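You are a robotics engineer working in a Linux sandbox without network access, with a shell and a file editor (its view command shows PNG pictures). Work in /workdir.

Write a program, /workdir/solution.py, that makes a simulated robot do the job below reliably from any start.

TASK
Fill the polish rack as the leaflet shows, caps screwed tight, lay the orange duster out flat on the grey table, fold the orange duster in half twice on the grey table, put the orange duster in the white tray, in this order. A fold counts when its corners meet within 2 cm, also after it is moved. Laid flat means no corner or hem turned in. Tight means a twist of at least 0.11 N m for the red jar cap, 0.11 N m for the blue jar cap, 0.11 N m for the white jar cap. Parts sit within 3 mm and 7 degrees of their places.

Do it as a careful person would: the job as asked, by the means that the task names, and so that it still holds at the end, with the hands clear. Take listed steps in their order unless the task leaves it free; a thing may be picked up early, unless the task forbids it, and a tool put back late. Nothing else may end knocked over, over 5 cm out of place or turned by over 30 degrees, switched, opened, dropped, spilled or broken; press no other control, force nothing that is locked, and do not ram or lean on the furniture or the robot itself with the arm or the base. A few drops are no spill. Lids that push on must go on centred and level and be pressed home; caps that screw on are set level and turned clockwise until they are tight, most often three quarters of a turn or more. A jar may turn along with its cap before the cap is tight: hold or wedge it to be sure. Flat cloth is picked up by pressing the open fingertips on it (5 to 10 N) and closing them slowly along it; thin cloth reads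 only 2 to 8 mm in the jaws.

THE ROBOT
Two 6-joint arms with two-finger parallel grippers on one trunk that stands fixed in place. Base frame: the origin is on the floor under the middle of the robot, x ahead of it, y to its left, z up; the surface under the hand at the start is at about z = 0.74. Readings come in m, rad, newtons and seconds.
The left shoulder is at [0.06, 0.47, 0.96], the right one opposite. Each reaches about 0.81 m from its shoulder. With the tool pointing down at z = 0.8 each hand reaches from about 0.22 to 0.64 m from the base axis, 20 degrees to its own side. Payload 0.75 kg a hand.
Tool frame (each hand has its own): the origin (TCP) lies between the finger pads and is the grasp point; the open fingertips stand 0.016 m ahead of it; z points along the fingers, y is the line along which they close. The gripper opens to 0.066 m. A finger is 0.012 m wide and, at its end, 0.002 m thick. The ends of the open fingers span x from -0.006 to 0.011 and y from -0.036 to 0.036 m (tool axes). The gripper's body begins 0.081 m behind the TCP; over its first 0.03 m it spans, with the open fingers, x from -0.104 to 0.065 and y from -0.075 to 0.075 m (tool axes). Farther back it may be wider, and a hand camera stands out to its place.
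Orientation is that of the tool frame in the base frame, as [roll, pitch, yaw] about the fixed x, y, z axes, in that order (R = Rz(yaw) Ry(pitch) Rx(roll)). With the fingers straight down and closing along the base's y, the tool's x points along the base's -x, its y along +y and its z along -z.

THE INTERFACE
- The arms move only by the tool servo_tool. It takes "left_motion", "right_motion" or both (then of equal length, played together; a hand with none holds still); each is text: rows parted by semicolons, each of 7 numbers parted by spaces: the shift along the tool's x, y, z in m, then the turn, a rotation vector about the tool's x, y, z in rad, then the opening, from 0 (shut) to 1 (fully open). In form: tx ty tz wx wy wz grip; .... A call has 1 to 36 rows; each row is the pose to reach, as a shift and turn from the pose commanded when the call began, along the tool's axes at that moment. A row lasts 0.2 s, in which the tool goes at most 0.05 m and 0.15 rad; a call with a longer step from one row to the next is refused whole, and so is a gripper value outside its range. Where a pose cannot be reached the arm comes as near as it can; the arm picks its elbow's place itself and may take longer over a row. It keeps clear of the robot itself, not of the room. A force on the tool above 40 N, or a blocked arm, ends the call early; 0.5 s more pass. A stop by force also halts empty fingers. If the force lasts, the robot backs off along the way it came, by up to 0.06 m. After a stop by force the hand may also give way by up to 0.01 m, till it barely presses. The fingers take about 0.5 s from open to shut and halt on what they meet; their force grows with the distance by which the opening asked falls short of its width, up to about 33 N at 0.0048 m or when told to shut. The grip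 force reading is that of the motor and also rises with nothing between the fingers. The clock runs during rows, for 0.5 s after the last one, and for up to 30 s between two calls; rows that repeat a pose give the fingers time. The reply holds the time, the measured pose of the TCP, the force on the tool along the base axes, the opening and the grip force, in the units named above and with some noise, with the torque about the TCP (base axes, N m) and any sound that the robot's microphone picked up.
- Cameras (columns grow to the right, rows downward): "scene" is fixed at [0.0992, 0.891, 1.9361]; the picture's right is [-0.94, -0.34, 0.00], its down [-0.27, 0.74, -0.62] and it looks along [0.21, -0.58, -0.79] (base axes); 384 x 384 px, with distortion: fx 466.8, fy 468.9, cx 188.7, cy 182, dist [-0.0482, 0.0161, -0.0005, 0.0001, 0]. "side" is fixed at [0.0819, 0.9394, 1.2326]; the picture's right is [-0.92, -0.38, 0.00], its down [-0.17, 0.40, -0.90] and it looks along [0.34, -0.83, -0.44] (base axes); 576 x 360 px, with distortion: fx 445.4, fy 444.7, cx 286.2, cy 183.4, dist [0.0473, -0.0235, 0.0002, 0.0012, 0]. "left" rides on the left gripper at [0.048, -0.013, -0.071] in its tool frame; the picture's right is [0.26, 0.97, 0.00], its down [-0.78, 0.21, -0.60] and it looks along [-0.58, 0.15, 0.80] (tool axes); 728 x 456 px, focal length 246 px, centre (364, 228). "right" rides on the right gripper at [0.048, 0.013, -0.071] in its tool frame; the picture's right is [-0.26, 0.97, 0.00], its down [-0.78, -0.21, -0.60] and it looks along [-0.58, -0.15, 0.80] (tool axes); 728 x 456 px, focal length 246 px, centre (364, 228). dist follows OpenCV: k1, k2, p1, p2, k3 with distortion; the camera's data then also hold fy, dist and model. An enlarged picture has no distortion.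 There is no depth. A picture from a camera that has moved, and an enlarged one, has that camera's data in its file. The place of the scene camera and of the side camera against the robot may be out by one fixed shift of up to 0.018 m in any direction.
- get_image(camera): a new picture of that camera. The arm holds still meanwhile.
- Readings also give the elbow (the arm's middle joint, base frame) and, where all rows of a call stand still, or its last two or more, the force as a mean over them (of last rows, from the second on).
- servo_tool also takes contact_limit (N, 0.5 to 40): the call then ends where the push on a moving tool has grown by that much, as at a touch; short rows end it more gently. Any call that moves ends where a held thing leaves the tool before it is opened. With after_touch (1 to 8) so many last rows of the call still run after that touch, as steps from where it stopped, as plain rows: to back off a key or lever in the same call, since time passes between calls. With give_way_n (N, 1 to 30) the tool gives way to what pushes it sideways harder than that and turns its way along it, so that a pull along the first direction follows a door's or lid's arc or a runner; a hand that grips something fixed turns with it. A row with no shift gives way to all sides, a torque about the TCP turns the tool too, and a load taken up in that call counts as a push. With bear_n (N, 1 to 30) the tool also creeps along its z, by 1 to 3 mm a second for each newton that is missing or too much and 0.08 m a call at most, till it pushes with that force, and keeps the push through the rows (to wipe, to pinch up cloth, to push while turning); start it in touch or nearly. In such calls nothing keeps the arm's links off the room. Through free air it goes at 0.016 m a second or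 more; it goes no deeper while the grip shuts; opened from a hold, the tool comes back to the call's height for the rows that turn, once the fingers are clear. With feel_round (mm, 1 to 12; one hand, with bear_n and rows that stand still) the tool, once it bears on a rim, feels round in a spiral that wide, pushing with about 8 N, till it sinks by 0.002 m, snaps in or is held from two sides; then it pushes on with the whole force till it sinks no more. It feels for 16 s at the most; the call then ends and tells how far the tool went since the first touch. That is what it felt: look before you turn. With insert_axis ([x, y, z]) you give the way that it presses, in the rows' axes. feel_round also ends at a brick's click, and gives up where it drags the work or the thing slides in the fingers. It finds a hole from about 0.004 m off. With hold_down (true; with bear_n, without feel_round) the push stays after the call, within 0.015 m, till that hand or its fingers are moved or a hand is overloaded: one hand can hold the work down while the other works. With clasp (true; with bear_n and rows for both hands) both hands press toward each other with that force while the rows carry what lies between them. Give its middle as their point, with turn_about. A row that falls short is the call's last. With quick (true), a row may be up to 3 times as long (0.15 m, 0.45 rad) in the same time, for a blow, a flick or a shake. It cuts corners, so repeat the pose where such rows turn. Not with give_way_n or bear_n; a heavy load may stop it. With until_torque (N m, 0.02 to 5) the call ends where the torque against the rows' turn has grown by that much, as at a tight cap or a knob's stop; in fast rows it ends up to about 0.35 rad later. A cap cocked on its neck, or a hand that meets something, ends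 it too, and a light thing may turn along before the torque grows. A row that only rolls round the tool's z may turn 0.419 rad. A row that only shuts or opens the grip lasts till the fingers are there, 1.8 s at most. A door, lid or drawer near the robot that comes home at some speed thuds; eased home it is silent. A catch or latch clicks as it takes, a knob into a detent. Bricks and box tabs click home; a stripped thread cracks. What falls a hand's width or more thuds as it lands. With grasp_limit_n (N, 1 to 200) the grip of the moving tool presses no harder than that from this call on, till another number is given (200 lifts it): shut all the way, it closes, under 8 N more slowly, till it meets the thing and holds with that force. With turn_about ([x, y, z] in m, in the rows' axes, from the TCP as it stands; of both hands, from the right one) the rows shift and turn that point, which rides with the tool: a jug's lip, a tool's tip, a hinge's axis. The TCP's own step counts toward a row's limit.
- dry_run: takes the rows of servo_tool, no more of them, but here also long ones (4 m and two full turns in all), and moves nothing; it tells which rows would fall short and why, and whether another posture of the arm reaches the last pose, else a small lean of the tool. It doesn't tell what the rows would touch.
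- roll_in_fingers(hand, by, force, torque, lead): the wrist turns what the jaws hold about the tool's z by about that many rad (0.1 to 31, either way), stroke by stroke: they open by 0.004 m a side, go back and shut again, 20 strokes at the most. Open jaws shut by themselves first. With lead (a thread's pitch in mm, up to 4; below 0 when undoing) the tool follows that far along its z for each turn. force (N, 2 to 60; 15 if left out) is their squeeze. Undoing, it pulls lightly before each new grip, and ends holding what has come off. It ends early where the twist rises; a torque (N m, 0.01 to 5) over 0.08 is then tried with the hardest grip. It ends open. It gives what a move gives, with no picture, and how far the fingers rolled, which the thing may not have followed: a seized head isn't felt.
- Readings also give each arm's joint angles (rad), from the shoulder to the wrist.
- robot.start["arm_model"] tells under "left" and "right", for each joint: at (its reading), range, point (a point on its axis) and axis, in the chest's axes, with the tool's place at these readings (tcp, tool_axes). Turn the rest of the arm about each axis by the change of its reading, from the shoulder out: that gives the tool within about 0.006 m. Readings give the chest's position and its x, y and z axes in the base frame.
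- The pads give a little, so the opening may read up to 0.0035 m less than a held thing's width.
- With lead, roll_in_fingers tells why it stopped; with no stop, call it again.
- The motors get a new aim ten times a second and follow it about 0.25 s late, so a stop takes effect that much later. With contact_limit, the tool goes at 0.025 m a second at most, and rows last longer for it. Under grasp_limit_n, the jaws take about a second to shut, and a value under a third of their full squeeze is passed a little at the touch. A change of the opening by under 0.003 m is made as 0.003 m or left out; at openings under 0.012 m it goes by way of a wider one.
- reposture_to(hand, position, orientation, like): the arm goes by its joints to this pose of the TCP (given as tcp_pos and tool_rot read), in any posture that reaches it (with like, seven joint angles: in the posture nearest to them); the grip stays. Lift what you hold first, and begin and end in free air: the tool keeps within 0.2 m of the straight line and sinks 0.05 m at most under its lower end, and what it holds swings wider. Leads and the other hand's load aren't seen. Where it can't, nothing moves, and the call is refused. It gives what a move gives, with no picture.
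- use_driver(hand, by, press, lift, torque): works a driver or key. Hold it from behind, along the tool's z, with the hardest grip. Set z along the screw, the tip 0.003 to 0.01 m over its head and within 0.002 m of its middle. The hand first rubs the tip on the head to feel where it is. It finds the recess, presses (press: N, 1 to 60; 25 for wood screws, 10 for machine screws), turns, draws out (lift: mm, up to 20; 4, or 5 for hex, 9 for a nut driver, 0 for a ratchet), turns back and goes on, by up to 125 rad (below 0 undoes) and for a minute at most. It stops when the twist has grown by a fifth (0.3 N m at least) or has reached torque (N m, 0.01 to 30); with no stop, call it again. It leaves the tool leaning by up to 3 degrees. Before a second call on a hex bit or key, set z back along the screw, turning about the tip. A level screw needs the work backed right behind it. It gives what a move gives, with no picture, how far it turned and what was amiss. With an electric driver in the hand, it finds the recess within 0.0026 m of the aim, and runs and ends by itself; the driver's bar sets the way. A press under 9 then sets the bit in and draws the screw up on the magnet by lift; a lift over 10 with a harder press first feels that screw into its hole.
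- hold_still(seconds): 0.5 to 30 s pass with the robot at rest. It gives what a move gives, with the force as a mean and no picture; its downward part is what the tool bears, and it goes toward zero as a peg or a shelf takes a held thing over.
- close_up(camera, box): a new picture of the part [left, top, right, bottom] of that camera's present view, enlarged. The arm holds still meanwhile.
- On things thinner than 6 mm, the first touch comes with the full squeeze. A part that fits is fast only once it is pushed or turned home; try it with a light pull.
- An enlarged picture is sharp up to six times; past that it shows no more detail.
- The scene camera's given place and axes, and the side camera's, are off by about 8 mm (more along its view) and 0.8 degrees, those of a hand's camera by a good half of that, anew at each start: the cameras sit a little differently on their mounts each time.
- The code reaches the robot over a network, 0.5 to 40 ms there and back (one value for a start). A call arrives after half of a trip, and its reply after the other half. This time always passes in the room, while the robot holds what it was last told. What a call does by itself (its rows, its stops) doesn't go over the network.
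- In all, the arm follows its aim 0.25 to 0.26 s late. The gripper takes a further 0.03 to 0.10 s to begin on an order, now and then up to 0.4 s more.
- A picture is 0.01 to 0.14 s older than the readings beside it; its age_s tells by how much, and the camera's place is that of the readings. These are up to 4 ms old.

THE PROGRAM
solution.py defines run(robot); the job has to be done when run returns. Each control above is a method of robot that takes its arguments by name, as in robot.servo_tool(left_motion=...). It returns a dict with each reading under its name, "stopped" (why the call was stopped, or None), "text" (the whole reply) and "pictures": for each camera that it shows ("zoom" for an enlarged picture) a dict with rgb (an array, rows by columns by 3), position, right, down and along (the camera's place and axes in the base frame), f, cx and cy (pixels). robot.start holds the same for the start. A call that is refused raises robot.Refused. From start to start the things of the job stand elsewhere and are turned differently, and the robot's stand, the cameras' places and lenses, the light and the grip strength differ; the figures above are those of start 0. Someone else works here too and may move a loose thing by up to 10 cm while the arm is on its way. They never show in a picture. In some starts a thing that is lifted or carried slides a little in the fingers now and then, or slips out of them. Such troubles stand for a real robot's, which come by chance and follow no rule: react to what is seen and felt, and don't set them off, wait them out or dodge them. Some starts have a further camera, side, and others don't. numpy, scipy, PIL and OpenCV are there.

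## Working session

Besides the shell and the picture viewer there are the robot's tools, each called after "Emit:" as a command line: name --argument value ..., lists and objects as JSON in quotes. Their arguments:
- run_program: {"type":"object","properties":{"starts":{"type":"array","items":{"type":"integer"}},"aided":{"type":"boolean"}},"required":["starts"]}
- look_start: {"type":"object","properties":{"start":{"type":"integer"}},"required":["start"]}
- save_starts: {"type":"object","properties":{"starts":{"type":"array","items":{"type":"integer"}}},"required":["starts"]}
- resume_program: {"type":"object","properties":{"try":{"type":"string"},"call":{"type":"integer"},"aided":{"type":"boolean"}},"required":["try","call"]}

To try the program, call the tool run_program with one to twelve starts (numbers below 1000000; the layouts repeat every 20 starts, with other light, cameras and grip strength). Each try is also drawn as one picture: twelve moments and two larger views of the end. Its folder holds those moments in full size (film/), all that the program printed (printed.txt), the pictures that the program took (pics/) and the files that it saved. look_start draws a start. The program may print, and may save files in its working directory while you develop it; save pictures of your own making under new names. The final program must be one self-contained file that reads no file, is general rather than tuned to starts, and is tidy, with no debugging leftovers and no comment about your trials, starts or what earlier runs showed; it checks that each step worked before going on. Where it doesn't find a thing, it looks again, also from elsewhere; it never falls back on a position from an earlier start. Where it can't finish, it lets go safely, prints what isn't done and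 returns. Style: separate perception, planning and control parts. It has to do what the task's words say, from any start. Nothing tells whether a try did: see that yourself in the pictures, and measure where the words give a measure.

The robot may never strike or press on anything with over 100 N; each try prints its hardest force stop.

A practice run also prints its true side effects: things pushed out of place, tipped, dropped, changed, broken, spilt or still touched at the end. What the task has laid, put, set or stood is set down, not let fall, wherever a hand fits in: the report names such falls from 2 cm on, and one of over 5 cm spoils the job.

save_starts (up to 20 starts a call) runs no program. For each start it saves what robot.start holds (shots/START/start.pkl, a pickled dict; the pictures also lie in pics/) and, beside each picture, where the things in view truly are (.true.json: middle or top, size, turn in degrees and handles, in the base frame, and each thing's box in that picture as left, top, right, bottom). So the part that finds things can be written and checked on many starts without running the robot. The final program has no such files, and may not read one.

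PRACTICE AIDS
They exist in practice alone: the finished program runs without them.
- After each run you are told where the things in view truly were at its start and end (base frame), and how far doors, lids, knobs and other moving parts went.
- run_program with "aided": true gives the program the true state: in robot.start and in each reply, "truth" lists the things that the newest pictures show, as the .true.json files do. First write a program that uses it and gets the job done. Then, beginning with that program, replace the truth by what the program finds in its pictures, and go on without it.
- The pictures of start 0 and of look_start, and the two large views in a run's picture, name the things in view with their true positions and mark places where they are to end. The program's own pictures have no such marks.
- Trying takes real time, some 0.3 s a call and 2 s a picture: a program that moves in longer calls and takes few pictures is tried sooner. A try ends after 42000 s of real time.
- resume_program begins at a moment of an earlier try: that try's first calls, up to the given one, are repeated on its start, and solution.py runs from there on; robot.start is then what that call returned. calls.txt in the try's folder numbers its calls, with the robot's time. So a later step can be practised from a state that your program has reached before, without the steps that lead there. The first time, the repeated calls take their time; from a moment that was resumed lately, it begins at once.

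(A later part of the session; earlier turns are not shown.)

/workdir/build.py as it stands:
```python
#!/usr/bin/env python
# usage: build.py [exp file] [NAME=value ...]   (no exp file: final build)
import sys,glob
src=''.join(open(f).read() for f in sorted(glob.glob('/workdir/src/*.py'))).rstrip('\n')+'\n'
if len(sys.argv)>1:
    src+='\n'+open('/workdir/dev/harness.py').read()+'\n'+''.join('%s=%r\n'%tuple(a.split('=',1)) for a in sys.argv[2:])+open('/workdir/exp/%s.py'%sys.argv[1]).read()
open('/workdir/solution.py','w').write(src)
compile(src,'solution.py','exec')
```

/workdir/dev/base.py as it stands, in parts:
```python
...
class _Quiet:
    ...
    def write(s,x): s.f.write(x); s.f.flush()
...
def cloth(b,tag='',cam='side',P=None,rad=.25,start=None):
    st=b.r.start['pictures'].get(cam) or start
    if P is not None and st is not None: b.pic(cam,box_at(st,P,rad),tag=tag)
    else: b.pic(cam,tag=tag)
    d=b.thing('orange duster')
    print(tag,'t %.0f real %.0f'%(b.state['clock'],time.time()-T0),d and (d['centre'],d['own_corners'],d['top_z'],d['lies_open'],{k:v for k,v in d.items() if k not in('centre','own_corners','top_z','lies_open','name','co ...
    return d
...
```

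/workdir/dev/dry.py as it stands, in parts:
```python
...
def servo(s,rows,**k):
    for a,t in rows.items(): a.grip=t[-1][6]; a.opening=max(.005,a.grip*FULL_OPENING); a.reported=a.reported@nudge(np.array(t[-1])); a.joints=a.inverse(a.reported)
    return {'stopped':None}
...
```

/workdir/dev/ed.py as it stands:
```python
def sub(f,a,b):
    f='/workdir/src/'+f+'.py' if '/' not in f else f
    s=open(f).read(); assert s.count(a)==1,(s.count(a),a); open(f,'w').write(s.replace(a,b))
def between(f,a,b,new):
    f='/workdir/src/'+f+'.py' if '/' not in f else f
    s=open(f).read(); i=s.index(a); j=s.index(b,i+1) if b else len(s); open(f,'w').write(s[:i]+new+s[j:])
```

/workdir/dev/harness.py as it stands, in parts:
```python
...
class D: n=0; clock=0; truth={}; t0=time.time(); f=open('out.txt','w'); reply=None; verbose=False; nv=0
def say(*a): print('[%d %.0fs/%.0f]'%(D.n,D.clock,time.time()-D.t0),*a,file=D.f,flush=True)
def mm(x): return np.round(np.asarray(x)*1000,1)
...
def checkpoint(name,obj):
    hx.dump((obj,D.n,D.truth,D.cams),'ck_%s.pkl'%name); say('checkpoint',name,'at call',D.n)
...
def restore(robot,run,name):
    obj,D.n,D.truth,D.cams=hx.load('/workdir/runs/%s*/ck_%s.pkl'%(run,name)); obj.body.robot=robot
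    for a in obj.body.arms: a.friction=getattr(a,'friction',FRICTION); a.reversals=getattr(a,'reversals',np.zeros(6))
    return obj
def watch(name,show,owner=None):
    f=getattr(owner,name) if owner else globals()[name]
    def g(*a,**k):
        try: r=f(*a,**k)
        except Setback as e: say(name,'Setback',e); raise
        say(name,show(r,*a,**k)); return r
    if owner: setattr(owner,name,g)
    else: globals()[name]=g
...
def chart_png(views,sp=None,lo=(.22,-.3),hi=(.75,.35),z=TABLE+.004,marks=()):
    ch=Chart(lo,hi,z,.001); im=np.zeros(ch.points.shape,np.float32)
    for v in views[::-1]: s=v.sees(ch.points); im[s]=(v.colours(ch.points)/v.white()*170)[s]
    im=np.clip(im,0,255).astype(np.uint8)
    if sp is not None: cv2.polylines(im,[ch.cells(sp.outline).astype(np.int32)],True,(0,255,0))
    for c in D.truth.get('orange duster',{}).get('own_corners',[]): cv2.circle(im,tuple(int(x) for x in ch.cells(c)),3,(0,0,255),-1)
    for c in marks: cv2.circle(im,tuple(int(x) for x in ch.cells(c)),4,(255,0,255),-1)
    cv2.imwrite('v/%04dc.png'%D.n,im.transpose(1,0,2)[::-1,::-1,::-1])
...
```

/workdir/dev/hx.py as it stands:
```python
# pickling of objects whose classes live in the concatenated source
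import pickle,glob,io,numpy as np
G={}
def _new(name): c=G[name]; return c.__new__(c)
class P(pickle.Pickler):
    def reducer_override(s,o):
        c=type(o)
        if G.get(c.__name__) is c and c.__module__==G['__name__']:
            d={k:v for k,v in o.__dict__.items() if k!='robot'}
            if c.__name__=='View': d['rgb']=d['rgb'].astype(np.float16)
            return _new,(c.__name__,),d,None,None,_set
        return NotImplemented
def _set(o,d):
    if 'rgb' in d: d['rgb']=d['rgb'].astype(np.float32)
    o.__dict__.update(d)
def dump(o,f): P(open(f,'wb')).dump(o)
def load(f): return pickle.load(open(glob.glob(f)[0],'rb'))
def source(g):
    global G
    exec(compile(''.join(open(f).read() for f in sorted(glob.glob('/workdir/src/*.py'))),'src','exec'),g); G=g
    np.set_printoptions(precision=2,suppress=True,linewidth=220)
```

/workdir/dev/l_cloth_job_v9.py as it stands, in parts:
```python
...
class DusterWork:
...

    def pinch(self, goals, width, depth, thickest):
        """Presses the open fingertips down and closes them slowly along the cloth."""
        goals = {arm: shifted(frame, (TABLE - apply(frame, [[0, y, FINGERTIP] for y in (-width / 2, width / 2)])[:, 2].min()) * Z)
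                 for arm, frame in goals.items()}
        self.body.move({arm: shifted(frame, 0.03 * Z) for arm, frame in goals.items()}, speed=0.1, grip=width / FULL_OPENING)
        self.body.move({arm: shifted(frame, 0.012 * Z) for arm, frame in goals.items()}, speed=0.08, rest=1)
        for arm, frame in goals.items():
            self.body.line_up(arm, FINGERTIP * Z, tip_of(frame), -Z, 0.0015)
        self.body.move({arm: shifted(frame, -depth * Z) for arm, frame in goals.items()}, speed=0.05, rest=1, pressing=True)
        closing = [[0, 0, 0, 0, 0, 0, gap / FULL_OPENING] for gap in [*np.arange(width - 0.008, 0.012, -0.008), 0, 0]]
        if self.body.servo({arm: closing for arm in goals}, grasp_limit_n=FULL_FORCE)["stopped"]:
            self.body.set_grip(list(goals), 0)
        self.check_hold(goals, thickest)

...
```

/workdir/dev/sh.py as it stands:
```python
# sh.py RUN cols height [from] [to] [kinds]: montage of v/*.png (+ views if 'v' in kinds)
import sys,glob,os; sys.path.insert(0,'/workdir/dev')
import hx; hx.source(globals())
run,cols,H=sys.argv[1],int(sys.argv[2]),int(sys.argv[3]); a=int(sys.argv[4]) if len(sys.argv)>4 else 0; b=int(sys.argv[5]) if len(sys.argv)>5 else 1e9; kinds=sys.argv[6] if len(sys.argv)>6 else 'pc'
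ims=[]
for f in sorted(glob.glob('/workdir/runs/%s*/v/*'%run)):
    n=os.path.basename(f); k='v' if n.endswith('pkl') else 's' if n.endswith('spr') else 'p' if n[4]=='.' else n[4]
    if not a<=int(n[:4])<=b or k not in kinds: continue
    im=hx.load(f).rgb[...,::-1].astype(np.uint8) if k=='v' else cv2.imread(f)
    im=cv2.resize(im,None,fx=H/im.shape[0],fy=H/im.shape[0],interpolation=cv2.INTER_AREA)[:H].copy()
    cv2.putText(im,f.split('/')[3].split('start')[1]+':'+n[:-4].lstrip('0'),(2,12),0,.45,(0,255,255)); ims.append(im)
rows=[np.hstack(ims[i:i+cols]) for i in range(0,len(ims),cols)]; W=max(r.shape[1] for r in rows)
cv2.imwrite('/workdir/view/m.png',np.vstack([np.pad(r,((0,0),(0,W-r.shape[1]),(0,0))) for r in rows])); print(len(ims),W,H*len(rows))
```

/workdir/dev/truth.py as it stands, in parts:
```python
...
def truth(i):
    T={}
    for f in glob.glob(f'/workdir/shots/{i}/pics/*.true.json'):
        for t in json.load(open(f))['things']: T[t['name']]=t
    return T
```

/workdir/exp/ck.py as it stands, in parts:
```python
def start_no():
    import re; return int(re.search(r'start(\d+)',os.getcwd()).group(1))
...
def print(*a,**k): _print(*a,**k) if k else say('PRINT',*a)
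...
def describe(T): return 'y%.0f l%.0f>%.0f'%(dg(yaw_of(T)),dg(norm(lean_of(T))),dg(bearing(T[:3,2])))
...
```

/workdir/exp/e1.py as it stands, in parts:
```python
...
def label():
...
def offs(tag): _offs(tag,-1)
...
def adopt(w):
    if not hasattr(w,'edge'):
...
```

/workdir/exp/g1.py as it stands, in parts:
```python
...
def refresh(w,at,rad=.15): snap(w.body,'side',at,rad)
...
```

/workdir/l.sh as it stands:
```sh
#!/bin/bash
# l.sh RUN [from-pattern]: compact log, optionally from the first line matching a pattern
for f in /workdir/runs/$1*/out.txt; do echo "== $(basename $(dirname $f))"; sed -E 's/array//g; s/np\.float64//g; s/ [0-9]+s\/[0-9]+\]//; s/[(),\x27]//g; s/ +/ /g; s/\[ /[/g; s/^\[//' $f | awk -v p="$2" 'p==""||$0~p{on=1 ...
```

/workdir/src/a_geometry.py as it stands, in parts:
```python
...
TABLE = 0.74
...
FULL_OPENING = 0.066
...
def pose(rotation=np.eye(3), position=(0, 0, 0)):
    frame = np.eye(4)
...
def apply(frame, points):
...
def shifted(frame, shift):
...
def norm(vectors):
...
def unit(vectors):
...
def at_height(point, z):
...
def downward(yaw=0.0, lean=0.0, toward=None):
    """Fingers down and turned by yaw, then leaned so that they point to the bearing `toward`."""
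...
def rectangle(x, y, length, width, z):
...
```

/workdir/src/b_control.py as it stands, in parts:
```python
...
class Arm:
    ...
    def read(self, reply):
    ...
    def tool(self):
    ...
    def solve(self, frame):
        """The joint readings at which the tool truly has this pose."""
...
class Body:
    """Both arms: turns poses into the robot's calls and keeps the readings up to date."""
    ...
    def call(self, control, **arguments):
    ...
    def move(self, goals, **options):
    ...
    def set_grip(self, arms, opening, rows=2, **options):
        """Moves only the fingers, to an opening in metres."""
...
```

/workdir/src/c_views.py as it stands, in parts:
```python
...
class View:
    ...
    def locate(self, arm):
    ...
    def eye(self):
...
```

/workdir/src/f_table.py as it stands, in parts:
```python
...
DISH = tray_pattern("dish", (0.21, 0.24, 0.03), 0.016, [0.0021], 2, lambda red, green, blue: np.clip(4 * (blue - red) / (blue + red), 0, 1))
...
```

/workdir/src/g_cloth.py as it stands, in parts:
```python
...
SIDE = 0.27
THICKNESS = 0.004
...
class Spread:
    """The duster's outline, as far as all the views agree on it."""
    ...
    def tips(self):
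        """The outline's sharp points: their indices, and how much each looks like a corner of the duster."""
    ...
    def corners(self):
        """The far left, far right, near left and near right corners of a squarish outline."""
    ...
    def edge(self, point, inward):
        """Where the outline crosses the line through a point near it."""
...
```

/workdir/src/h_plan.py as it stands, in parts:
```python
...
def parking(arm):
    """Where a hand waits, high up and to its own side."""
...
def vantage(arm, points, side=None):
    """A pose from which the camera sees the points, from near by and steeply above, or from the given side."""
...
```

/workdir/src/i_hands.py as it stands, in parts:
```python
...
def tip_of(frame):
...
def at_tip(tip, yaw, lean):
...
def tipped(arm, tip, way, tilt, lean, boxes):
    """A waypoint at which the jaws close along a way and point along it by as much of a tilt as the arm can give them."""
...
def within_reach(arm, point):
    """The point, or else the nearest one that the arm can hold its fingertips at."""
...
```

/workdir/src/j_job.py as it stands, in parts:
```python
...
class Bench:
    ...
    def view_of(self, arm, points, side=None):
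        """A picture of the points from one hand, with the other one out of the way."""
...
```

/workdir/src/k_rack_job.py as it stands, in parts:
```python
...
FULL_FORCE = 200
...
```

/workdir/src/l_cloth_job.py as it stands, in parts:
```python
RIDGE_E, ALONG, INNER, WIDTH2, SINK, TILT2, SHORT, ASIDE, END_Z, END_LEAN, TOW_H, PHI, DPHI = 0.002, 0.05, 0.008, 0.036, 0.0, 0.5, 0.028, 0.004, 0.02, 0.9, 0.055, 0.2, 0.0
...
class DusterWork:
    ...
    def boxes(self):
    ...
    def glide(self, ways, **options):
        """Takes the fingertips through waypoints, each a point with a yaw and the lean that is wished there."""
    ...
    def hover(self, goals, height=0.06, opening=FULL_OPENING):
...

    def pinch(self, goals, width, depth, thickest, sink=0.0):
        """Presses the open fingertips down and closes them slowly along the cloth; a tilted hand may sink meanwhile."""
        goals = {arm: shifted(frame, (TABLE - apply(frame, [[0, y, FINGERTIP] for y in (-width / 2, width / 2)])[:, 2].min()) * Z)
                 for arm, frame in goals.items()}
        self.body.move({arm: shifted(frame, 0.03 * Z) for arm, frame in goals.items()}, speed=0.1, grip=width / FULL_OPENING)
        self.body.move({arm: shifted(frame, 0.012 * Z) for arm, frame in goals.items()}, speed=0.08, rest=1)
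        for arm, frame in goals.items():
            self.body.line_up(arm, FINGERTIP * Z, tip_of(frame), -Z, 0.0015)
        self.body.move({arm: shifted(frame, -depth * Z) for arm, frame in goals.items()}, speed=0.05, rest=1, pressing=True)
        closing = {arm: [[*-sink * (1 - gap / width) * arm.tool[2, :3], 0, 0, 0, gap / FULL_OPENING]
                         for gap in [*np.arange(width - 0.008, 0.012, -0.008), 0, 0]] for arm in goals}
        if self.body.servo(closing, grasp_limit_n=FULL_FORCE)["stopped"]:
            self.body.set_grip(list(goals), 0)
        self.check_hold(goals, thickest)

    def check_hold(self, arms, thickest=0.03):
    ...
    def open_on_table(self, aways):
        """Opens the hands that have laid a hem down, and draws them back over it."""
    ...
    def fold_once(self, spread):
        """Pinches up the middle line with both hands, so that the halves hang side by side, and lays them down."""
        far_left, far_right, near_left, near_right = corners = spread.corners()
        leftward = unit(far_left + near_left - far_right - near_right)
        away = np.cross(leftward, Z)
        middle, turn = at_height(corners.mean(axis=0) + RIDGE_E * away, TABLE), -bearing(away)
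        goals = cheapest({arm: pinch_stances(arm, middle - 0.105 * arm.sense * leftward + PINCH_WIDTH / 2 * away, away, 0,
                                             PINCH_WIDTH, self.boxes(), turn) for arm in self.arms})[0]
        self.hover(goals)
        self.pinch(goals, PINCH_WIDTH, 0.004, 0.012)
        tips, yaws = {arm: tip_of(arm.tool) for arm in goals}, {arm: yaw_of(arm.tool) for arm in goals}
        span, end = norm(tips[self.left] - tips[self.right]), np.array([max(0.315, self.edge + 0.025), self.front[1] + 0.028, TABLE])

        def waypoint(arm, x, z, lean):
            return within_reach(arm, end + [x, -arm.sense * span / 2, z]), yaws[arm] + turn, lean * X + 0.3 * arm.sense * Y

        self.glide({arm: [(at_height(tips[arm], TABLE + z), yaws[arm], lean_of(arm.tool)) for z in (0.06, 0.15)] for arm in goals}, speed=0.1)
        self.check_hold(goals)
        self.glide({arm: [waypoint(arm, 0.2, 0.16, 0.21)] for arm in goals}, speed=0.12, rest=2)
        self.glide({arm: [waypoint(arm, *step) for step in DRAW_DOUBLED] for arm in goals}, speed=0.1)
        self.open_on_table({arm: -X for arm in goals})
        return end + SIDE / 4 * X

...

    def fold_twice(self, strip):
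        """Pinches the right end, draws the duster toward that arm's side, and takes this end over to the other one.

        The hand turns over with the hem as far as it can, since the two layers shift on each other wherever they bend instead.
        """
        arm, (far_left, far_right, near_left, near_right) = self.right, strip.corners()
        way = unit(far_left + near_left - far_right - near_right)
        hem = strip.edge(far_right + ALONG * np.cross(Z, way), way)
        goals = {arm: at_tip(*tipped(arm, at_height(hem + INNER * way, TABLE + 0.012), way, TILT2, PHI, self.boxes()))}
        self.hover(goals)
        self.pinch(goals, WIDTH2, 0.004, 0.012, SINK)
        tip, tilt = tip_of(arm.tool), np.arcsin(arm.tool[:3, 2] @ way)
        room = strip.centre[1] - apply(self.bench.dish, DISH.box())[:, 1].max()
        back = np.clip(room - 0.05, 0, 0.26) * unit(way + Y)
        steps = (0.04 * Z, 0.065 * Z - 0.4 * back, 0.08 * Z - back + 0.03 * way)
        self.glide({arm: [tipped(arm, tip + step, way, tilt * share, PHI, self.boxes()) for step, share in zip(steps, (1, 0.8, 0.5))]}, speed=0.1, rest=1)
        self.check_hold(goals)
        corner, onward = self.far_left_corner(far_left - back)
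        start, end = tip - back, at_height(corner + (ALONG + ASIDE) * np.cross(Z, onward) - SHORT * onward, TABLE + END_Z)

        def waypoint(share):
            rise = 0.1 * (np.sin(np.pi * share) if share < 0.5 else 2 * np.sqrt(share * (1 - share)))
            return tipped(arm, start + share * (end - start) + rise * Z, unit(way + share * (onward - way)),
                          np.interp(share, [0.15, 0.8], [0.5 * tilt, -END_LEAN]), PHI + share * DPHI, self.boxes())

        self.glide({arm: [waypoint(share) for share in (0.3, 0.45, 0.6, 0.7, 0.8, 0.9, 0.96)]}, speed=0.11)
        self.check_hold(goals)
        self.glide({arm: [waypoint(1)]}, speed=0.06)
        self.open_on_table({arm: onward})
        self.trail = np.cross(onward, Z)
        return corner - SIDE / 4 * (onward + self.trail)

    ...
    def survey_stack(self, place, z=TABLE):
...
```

```bash
cd /workdir
cp src/l_cloth_job.py dev/l_cloth_job_v10.py; cat > /tmp/e.py <<'E'
exec(open('/workdir/dev/ed.py').read())
f='/workdir/src/l_cloth_job.py'
sub(f,'''thickest, sink=0.0):
        """Presses the open fingertips down and closes them slowly along the cloth; a tilted hand may sink meanwhile."""''','''thickest):
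        """Presses the open fingertips down and closes them slowly along the cloth."""''')
sub(f,'''        closing = {arm: [[*-sink * (1 - gap / width) * arm.tool[2, :3], 0, 0, 0, gap / FULL_OPENING]
                         for gap in [*np.arange(width - 0.008, 0.012, -0.008), 0, 0]] for arm in goals}
        if self.body.servo(closing, grasp_limit_n=FULL_FORCE)["stopped"]:
''','''        closing = [[0, 0, 0, 0, 0, 0, gap / FULL_OPENING] for gap in [*np.arange(width - 0.008, 0.012, -0.008), 0, 0]]
        if self.body.servo({arm: closing for arm in goals}, grasp_limit_n=FULL_FORCE)["stopped"]:
''')
sub(f,'''        span, end = norm(tips[self.left] - tips[self.right]), np.array([max(0.315, self.edge + 0.025), self.front[1] + 0.028, TABLE])

        def waypoint(arm, x, z, lean):
            return within_reach(arm, end + [x, -arm.sense * span / 2, z]), yaws[arm] + turn, lean * X + 0.3 * arm.sense * Y
''','''        span = norm(tips[self.left] - tips[self.right]) - 0.003
        end = at_height(apply(self.bench.dish, [-0.08, DISH.size[1] / 2, 0]), TABLE) + (SIDE / 2 - OVERHANG) * Y
        end[0] = max(end[0], 0.315)

        def waypoint(arm, x, z, lean):
            point = end + [x, -arm.sense * span / 2, z + DISH.size[2] * (arm is self.right)]
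            return within_reach(arm, point), yaws[arm] + turn, lean * X + 0.3 * arm.sense * Y
''')
s=open(f).read()
s=s.replace(s[:s.index('\n')],'RIDGE_E, ALONG, DEEP, OVERHANG, TILT2, SHORT, ASIDE, END_Z, END_LEAN, TOW_H, PHI, DPHI = 0.002, 0.05, 0.02, 0.042, 1.05, 0.022, 0.0, 0.02, 0.9, 0.055, 0.0, 0.2')
open(f,'w').write(s)
E
python /tmp/e.py; cat > exp/d5.py <<'E'
exec(open('/workdir/exp/e1.py').read())
def main(robot):
    w=restore(robot,'047_start%d'%start_no(),'flat'); adopt(w); say('dish',fl(w.bench.dish)); c=w.fold_once(w.sp); refresh(w,c-.07*Y,.16)
    w.bench.dish=w.bench.locate(DISH,w.bench.dish[:3,3]); say('dish',fl(w.bench.dish)); w.order=label(); w.c=c
    v=w.bench.view_of(w.right,c-.13*Y+rectangle(0,0,.2,.12,.035)); sp=Spread([v],TABLE+.036); chart_png([v],sp,c[:2]-[.12,.2],c[:2]+[.12,.16],TABLE+.036)
    d=D.truth['blue dish']['centre']; say('corners vs rim',I(C4()[w.order]-[d[0],d[1]+.12,TABLE])); checkpoint('f1',w)
    for T in(pose(downward(np.pi/2,0)@np.eye(3),c+[.0,-.06,.13]),):
        w.body.move({w.right:parking(w.right)}); w.body.move({w.left:vantage(w.left,c-.12*Y+rectangle(0,0,.14,.08,.03),X)}); cv2.imwrite('v/%04d.png'%(D.n+1),w.body.call('get_image',camera='left')['pictures']['left']['rgb'][...,::-1])
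E
./build.py d5 && python dev/dry.py 431
```

```text
pinch [('y-96 l12>-96', 5.0), ('y84 l17>84', 5.0)]
end [('y-90 l46>-28', 16, 5.0), ('y90 l32>14', 46, 5.0)]
EXC AttributeError("'NoneType' object has no attribute 'sees'") [('main', 2223), ('_init', 13), ('__init__', 985)]
```

Emit:
resume_program --try "047_start431" --call 150 --aided true

```text
start 431: the program ran to its end; ended at 439 s after 23 calls; force stops 0; side effects: wash tub was pushed out of place; picture: runs/077_start431/film.png
truly, at the start (base frame, m): coarse compound jar middle [0.485, 0.348, 0.773], turned -90.0 degrees; fine compound jar middle [0.485, 0.286, 0.773], turned -90.0 degrees; finish compound jar middle [0.356, 0.437, 0.77], turned 83.0 degrees; rough sanding block middle [0.45, 0.193, 0.774], turned -90.0 degrees; smooth sanding block middle [0.45, 0.239, 0.774], turned -90.0 degrees; red jar cap middle [0.415, 0.286, 0.753], turned 90.0 degrees; blue jar cap middle [0.415, 0.41, 0.753], turned 90.0 degrees; white jar cap middle [0.415, 0.348, 0.753], turned 90.0 degrees; orange duster middle [0.405, -0.29, 0.764], its own corners [[0.418, -0.272, 0.747], [0.478, -0.351, 0.75], [0.454, -0.255, 0.789], [0.313, -0.179, 0.782]], 32% lying open; grey table top [0.648, -0.005, 0.74], turned -90.0 degrees; linen tray top [0.695, -0.361, 0.744], turned -99.0 degrees; blue dish middle [0.432, -0.297, 0.755], turned -90.0 degrees; hard rubber board middle [0.51, 0.305, 0.743], turned -90.0 degrees; beech polish rack middle [0.58, 0.305, 0.759], turned -90.0 degrees; white tray middle [0.695, -0.361, 0.752], turned -99.0 degrees
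truly, at the end (base frame, m): coarse compound jar middle [0.485, 0.348, 0.773], turned -90.0 degrees; fine compound jar middle [0.485, 0.286, 0.773], turned -90.0 degrees; finish compound jar middle [0.356, 0.437, 0.77], turned 83.0 degrees; rough sanding block middle [0.45, 0.193, 0.774], turned -90.0 degrees; smooth sanding block middle [0.45, 0.239, 0.774], turned -90.0 degrees; red jar cap middle [0.415, 0.286, 0.753], turned 90.0 degrees; blue jar cap middle [0.415, 0.41, 0.753], turned 90.0 degrees; white jar cap middle [0.415, 0.348, 0.753], turned 90.0 degrees; orange duster middle [0.411, -0.143, 0.753], its own corners [[0.466, -0.011, 0.744], [0.477, -0.008, 0.744], [0.474, -0.271, 0.763], [0.464, -0.259, 0.747]], 48% lying open; grey table top [0.648, -0.005, 0.74], turned -90.0 degrees; linen tray top [0.695, -0.361, 0.744], turned -99.0 degrees; blue dish middle [0.431, -0.355, 0.755], turned -91.0 degrees; white tray middle [0.695, -0.361, 0.752], turned -99.0 degrees
```

```bash
cd /workdir && ./l.sh 077; python dev/sh.py 077 3 380
```

```text
== 077_start431
150 dish [424.4 -353.7] y-1
156 pinch [y-96 l12>-96 3.9 y84 l17>84 3.9]
160 end [y-90 l49>-34 25 3.9 y90 l32>14 47 3.9]
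162 fold_once FOLD1 top-bottom LR [[-11 -3 0] [10 -12 17]]
167 dish [424. -356.5] y-1
169 corners vs rim [[46 227 4] [35 224 4] [43 -36 23] [33 -24 7]]
169 checkpoint f1 at call 169
3 1790 380
```

View /workdir/view/m.png

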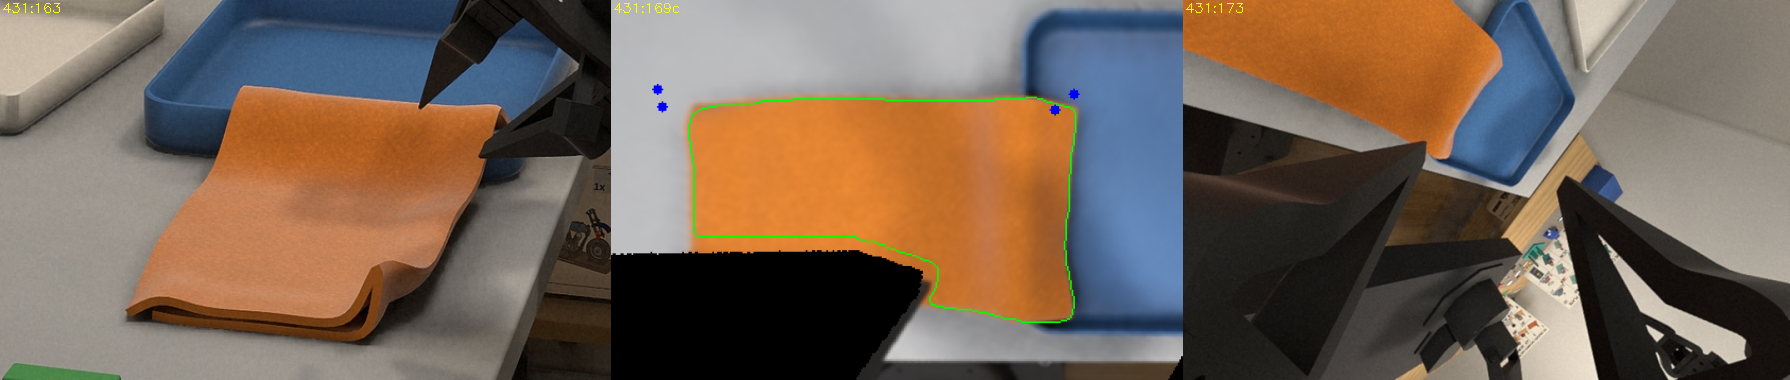

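```bash
cd /workdir
cat > /tmp/e.py <<'E'
exec(open('/workdir/dev/ed.py').read())
f='/workdir/src/l_cloth_job.py'; s=open(f).read()
a=s.index('    def fold_twice('); b=s.index('        corner, onward = self.far_left_corner')
s=s[:a]+'''    def take_end(self):
        """Takes the end that juts over the dish's rim by both its faces; returns its far corner and the way the duster runs from it."""
        arm, rim = self.right, apply(self.bench.dish, [0, DISH.size[1] / 2 - 0.004, DISH.size[2]])
        end = Spread([self.bench.view_of(arm, rim + rectangle(-0.015, 0.02, 0.18, 0.12, 0))], rim[2] + THICKNESS)
        way = unit(np.cross(Z, self.bench.dish[:3, 0]) * [1, 1, 0])
        corner = end.outline[np.argmax(end.outline @ (X - Y))]
        far_hem = end.edge(corner + 0.03 * way, -X)
        hem = end.edge(corner + ((far_hem - corner)[0] - ALONG) * X, way)
        tip = at_height(hem + min(DEEP, (rim - hem) @ way - 0.002) * way, rim[2] + 0.006)
        grip = at_tip(*tipped(arm, tip, way, TILT2, PHI, []))
        self.hover({arm: shifted(grip, -0.025 * way)}, 0.06, 0.05)
        self.body.move({arm: shifted(grip, -0.025 * way)}, speed=0.08, rest=1)
        self.body.move({arm: grip}, speed=0.04, rest=1)
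        self.body.set_grip([arm], 0, 3, grasp_limit_n=FULL_FORCE)
        self.check_hold([arm])
        return hem + ALONG * X, way, (tip - hem) @ way

    def fold_twice(self):
        """Takes the right end over to the left one.

        The hand turns over with the hem as far as it can, since the two layers shift on each other wherever they bend instead.
        """
        arm = self.right
        far_right, way, depth = self.take_end()
        goals, far_left = [arm], far_right + 0.258 * way
        tip, tilt, back = tip_of(arm.tool), np.arcsin(arm.tool[:3, 2] @ way), 0.05 * way
        self.glide({arm: [tipped(arm, tip + step, way, tilt, PHI, []) for step in (0.02 * Z - 0.2 * back, 0.04 * Z - back)]}, speed=0.08, rest=1)
        self.check_hold(goals)
'''+s[b:]
s=s.replace('''        start, end = tip - back, at_height(corner + (ALONG + ASIDE) * np.cross(Z, onward) - SHORT * onward, TABLE + END_Z)''','''        start, end = tip - back + 0.03 * Z, at_height(corner + (ALONG + ASIDE) * np.cross(Z, onward) - (SHORT + depth) * onward, TABLE + END_Z)''')
s=s.replace("rise = 0.1 * (np.sin(np.pi * share) if share < 0.5 else 2 * np.sqrt(share * (1 - share)))","rise = 0.085 * (np.sin(np.pi * share) if share < 0.5 else 2 * np.sqrt(share * (1 - share)))")
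s=s.replace("np.interp(share, [0.15, 0.8], [0.5 * tilt, -END_LEAN]), PHI + share * DPHI, self.boxes())","np.interp(share, [0, 0.8], [tilt, -END_LEAN]), PHI + share * DPHI, self.boxes())")
s=s.replace("for share in (0.3, 0.45, 0.6, 0.7, 0.8, 0.9, 0.96)","for share in (0.15, 0.3, 0.45, 0.6, 0.7, 0.8, 0.9, 0.96)")
s=s.replace(s[:s.index('\n')],'RIDGE_E, ALONG, DEEP, OVERHANG, TILT2, SHORT, ASIDE, END_Z, END_LEAN, TOW_H, PHI, DPHI = 0.002, 0.05, 0.022, 0.028, 1.05, 0.004, 0.0, 0.02, 0.9, 0.055, 0.0, 0.1')
open(f,'w').write(s)
E
python /tmp/e.py; cat > exp/d5.py <<'E'
exec(open('/workdir/exp/e1.py').read())
def eye(w,side): cv2.imwrite('v/%04d.png'%(D.n+1),w.body.call('get_image',camera=side)['pictures'][side]['rgb'][...,::-1])
def vs_rim(w): d=D.truth['blue dish']['centre']; say('corners vs rim',I(C4()[w.order]-[d[0],d[1]+.12,TABLE]))
_sg=Body.set_grip
def _g(b,arms,o,*a,**k):
    if o==0 and len(arms)==1 and getattr(D,'pics',1): eye(D.w,'right')
    return _sg(b,arms,o,*a,**k)
Body.set_grip=_g
def _te(r,w):
    t=tip_of(w.right.tool); refresh(w,t,.09); C=C4()[w.order]; return 'depth',I(r[2]),'open',mm(w.right.opening),describe(w.right.tool),'z',I(t[2]-TABLE),'B',I(C[3]-t),'T',I(C[2]-t)
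watch('take_end',_te,DusterWork)
def f1(w):
    c=w.fold_once(w.sp); refresh(w,c-.07*Y,.16); w.bench.dish=w.bench.locate(DISH,w.bench.dish[:3,3]); C=C4(); o=np.argsort(-C[:,1])
    L=sorted(o[:2],key=lambda i:C[i,2]+.3*C[i,0]); nb=lambda i:[j for j in o[2:] if (i-j)%2][0]; w.order=[L[0],L[1],nb(L[1]),nb(L[0])]; vs_rim(w); checkpoint('f1',w)
def f2(w):
    D.w=w; D.order=w.order; w.sp=w.survey_stack(w.fold_twice()); refresh(w,w.sp.centre); checkpoint('f2',w)
def main(robot):
    D.w=w=restore(robot,'047_start%d'%start_no(),'flat'); adopt(w); f1(w); f2(w)
E
./build.py d5; cat > dev/t32.py <<'E'
import sys; sys.path.insert(0,'/workdir/dev'); import hx; hx.source(globals())
w,N,T,c=hx.load('/workdir/runs/077_start431*/ck_f1.pkl'); arm=w.right
for x in(.38,.43):
  for y in(-.17,-.24,-.3):
    for ph in(-.2,0,.1): t=tipped(arm,np.array([x,y,.776]),Y,1.1,ph,[]); F=at_tip(*t); print(x,y,ph,round(np.arcsin(F[1,2]),2),arm.solve(F).round(2))
E
python dev/t32.py
```

```text
0.38 -0.17 -0.2 1.06 [ 0.29  0.76  1.9   1.42  1.15 -1.01]
0.38 -0.17 0 1.04 [ 0.33  0.66  2.07  1.67  0.98 -1.18]
0.38 -0.17 0.1 0.82 [ 0.43  0.53  2.14  1.67  0.69 -1.08]
0.38 -0.24 -0.2 1.06 [ 0.11  0.74  1.96  1.28  1.22 -1.07]
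0.38 -0.24 0 1.1 [ 0.11  0.68  2.13  1.53  1.11 -1.27]
0.38 -0.24 0.1 1.09 [ 0.12  0.66  2.21  1.68  1.08 -1.39]
0.38 -0.3 -0.2 1.06 [-0.05  0.73  1.96  1.15  1.28 -1.1 ]
0.38 -0.3 0 1.1 [-0.07  0.67  2.14  1.37  1.17 -1.29]
0.38 -0.3 0.1 1.09 [-0.08  0.65  2.22  1.5   1.13 -1.4 ]
0.43 -0.17 -0.2 1.06 [ 0.25  0.84  1.68  1.34  1.2  -0.87]
0.43 -0.17 0 1.1 [ 0.27  0.76  1.87  1.59  1.05 -1.08]
0.43 -0.17 0.1 0.98 [ 0.32  0.68  1.96  1.67  0.88 -1.11]
0.43 -0.24 -0.2 1.06 [ 0.09  0.82  1.74  1.23  1.27 -0.93]
0.43 -0.24 0 1.1 [ 0.09  0.74  1.93  1.45  1.13 -1.12]
0.43 -0.24 0.1 1.09 [ 0.1   0.71  2.02  1.59  1.08 -1.24]
0.43 -0.3 -0.2 1.06 [-0.05  0.81  1.75  1.12  1.34 -0.97]
0.43 -0.3 0 1.1 [-0.06  0.74  1.93  1.32  1.2  -1.14]
0.43 -0.3 0.1 1.09 [-0.07  0.71  2.02  1.44  1.14 -1.25]
```

Emit:
resume_program --try "047_start431" --call 150 --aided true

```text
start 431: the program ran to its end; ended at 462 s after 42 calls; force stops 0; side effects: wash tub was pushed out of place; picture: runs/078_start431/film.png
truly, at the start (base frame, m): coarse compound jar middle [0.485, 0.348, 0.773], turned -90.0 degrees; fine compound jar middle [0.485, 0.286, 0.773], turned -90.0 degrees; finish compound jar middle [0.356, 0.437, 0.77], turned 83.0 degrees; rough sanding block middle [0.45, 0.193, 0.774], turned -90.0 degrees; smooth sanding block middle [0.45, 0.239, 0.774], turned -90.0 degrees; red jar cap middle [0.415, 0.286, 0.753], turned 90.0 degrees; blue jar cap middle [0.415, 0.41, 0.753], turned 90.0 degrees; white jar cap middle [0.415, 0.348, 0.753], turned 90.0 degrees; orange duster middle [0.405, -0.29, 0.764], its own corners [[0.418, -0.272, 0.747], [0.478, -0.351, 0.75], [0.454, -0.255, 0.789], [0.313, -0.179, 0.782]], 32% lying open; grey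 table top [0.648, -0.005, 0.74], turned -90.0 degrees; linen tray top [0.695, -0.361, 0.744], turned -99.0 degrees; blue dish middle [0.432, -0.297, 0.755], turned -90.0 degrees; hard rubber board middle [0.51, 0.305, 0.743], turned -90.0 degrees; beech polish rack middle [0.58, 0.305, 0.759], turned -90.0 degrees; white tray middle [0.695, -0.361, 0.752], turned -99.0 degrees
truly, at the end (base frame, m): coarse compound jar middle [0.485, 0.348, 0.773], turned -90.0 degrees; fine compound jar middle [0.485, 0.286, 0.773], turned -90.0 degrees; finish compound jar middle [0.356, 0.437, 0.77], turned 83.0 degrees; rough sanding block middle [0.45, 0.193, 0.774], turned -90.0 degrees; smooth sanding block middle [0.45, 0.239, 0.774], turned -90.0 degrees; red jar cap middle [0.415, 0.286, 0.753], turned 90.0 degrees; blue jar cap middle [0.415, 0.41, 0.753], turned 90.0 degrees; white jar cap middle [0.415, 0.348, 0.753], turned 90.0 degrees; orange duster middle [0.412, -0.114, 0.756], its own corners [[0.473, -0.04, 0.743], [0.481, -0.039, 0.746], [0.474, -0.111, 0.755], [0.467, -0.055, 0.763]], 27% lying open; grey table top [0.648, -0.005, 0.74], turned -90.0 degrees; linen tray top [0.695, -0.361, 0.744], turned -99.0 degrees; blue dish middle [0.431, -0.356, 0.755], turned -91.0 degrees; hard rubber board middle [0.51, 0.305, 0.743], turned -90.0 degrees; beech polish rack middle [0.58, 0.305, 0.759], turned -90.0 degrees
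```

```bash
cd /workdir && ./l.sh 078; python dev/sh.py 078 3 330
```

```text
== 078_start431
158 pinch [y-96 l12>-96 3.9 y84 l17>84 3.9]
162 end [y-90 l45>-37 22 3.5 y91 l32>14 46 3.9]
164 fold_once FOLD1 top-bottom LR [[9 1 2] [50 -42 39]]
169 corners vs rim [[37 240 3] [46 241 5] [34 -24 42] [-16 18 3]]
169 checkpoint f1 at call 169
177 take_end depth 6 open 2.7 y-1 l60>89 z 35 B [0 23 -32] T [44 -11 1]
181 far_left_corner [5 -3] 88.2
184 end [y-1 l14>-69 20 2.3]
191 survey 
191 OFFS stack out [2 -71 -15] side [8 7 -5] z [0 3 12 20] MAX 73 72 top 0.786
191 survey_stack spans [121 138 127 127 182 180] a0.245 miss [3 0] trail -2.9
192 checkpoint f2 at call 192
6 1589 660
```

View /workdir/view/m.png

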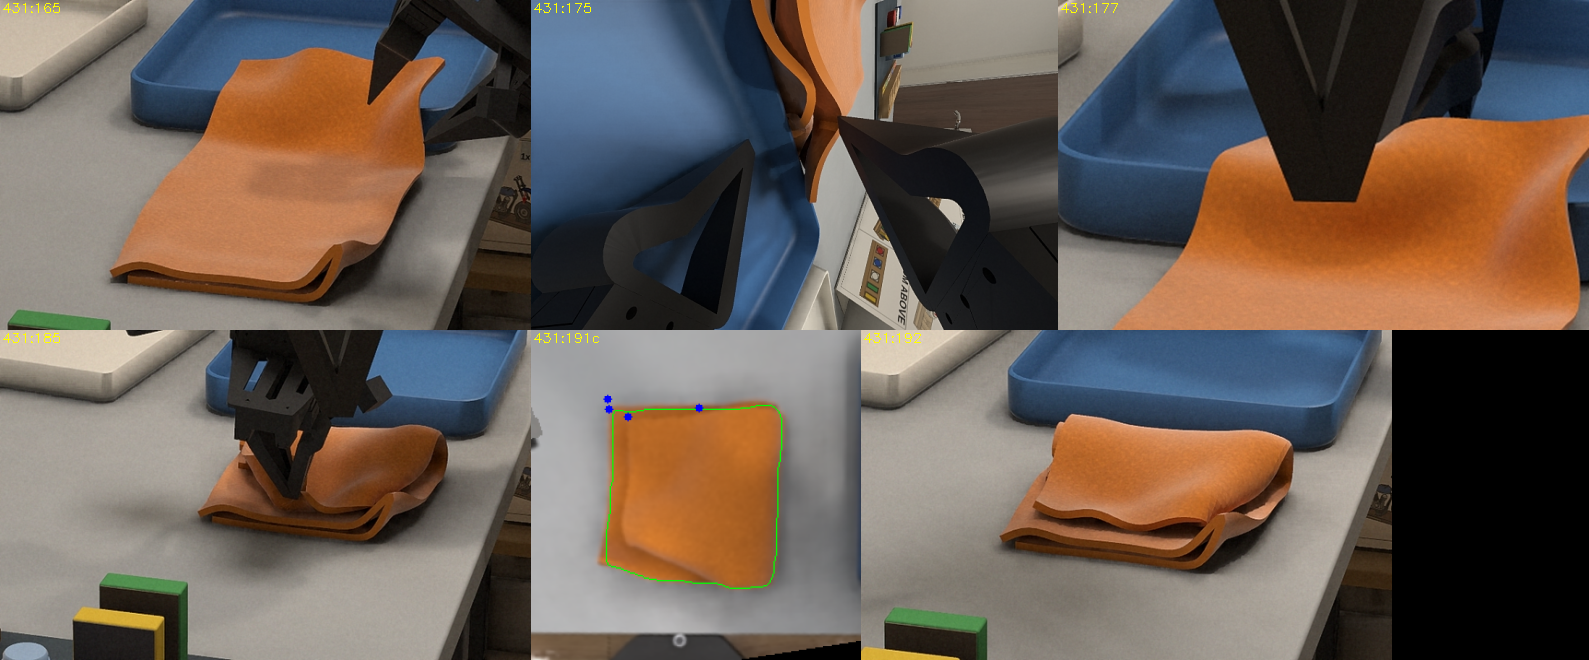

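```bash
cd /workdir
cp src/l_cloth_job.py dev/l_cloth_job_v11rim.py; cp dev/l_cloth_job_v10.py src/l_cloth_job.py; cat > exp/d6.py <<'E'
GA,GD,GW,GT,GZ,PX,PY,PZ=.018,.012,.03,.6,.024,.013,.022,.02
exec(open('/workdir/exp/e1.py').read())
def eye(w,side): cv2.imwrite('v/%04d.png'%(D.n+1),w.body.call('get_image',camera=side)['pictures'][side]['rgb'][...,::-1])
def main(robot):
    w=restore(robot,'074_start431','f2'); D.order=w.order; D.pics=0; arm=w.right; C=C4()[w.order]; FL=w.sp.corners()[0]
    off=at_height(FL-[C[:,0].max()-.003,C[:,1].max()-.001,0],0); say('frame offset',I(off)); c=C[3]+off
    tip=at_height(c+[-GA,-GD,0],TABLE+GZ); G=at_tip(*tipped(arm,tip,Y,-GT,.2,w.boxes())); w.hover({arm:G},.05,GW)
    w.body.move({arm:shifted(G,.012*Z+.012*Y)},speed=.06,rest=1); w.body.move({arm:shifted(G,.012*Y)},speed=.04,rest=1,pressing=True); w.body.move({arm:G},speed=.04,rest=1,pressing=True); eye(w,'right')
    w.body.set_grip([arm],0,3,grasp_limit_n=FULL_FORCE); say('open',mm(arm.opening),describe(arm.tool),I(tip_of(arm.tool)-tip)); refresh(w,tip,.1); offs('gripped')
    w.body.move({arm:shifted(G,[PX,PY,PZ-GZ+.002])},speed=.04,rest=2); refresh(w,tip,.12); offs('pulled')
    w.open_on_table({arm:Y}); w.sp=w.survey_stack(w.sp.centre); refresh(w,w.sp.centre,.12)
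E
./build.py d6 && python dev/dry.py 431
```

```text
EXC AttributeError("'types.SimpleNamespace' object has no attribute 'get_image'") [('main', 2224), ('eye', 2219)]
```

Emit:
resume_program --try "074_start431" --call 200 --aided true

```text
start 431: the program ran to its end; ended at 507 s after 16 calls; force stops 0; side effects: wash tub was pushed out of place; picture: runs/079_start431/film.png
truly, at the start (base frame, m): coarse compound jar middle [0.485, 0.348, 0.773], turned -90.0 degrees; fine compound jar middle [0.485, 0.286, 0.773], turned -90.0 degrees; finish compound jar middle [0.356, 0.437, 0.77], turned 83.0 degrees; rough sanding block middle [0.45, 0.193, 0.774], turned -90.0 degrees; smooth sanding block middle [0.45, 0.239, 0.774], turned -90.0 degrees; red jar cap middle [0.415, 0.286, 0.753], turned 90.0 degrees; blue jar cap middle [0.415, 0.41, 0.753], turned 90.0 degrees; white jar cap middle [0.415, 0.348, 0.753], turned 90.0 degrees; orange duster middle [0.405, -0.29, 0.764], its own corners [[0.418, -0.272, 0.747], [0.478, -0.351, 0.75], [0.454, -0.255, 0.789], [0.313, -0.179, 0.782]], 32% lying open; grey table top [0.648, -0.005, 0.74], turned -90.0 degrees; linen tray top [0.695, -0.361, 0.744], turned -99.0 degrees; blue dish middle [0.432, -0.297, 0.755], turned -90.0 degrees; hard rubber board middle [0.51, 0.305, 0.743], turned -90.0 degrees; beech polish rack middle [0.58, 0.305, 0.759], turned -90.0 degrees; white tray middle [0.695, -0.361, 0.752], turned -99.0 degrees
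truly, at the end (base frame, m): coarse compound jar middle [0.485, 0.348, 0.773], turned -90.0 degrees; fine compound jar middle [0.485, 0.286, 0.773], turned -90.0 degrees; finish compound jar middle [0.356, 0.437, 0.77], turned 83.0 degrees; rough sanding block middle [0.45, 0.193, 0.774], turned -90.0 degrees; smooth sanding block middle [0.45, 0.239, 0.774], turned -90.0 degrees; red jar cap middle [0.415, 0.286, 0.753], turned 90.0 degrees; blue jar cap middle [0.415, 0.41, 0.753], turned 90.0 degrees; white jar cap middle [0.415, 0.348, 0.753], turned 90.0 degrees; orange duster middle [0.379, -0.183, 0.753], its own corners [[0.45, -0.124, 0.743], [0.456, -0.128, 0.746], [0.446, -0.118, 0.757], [0.434, -0.141, 0.773]], 26% lying open; grey table top [0.648, -0.005, 0.74], turned -90.0 degrees; linen tray top [0.695, -0.361, 0.744], turned -99.0 degrees; blue dish middle [0.426, -0.408, 0.755], turned -89.0 degrees
```

```bash
cd /workdir && ./l.sh 079; python dev/sh.py 079 3 330
```

```text
== 079_start431
200 frame offset [-8 -11 0]
206 open 0.0 y4 l36>-70 [1 1 1]
207 OFFS gripped out [-3 6 -19] side [7 -5 -14] z [0 3 14 29] MAX 38 27 top 0.787
209 OFFS pulled out [-3 6 -19] side [6 -5 -14] z [0 3 14 30] MAX 38 26 top 0.787
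209 end [y3 l36>-70 23 0.0]
215 survey 
215 OFFS stack out [-3 6 -19] side [6 -5 -14] z [0 3 14 30] MAX 38 26 top 0.787
215 survey_stack spans [108 129 140 130 182 176] a0.254 miss [-3 -16] trail -6.9
5 1589 660
```

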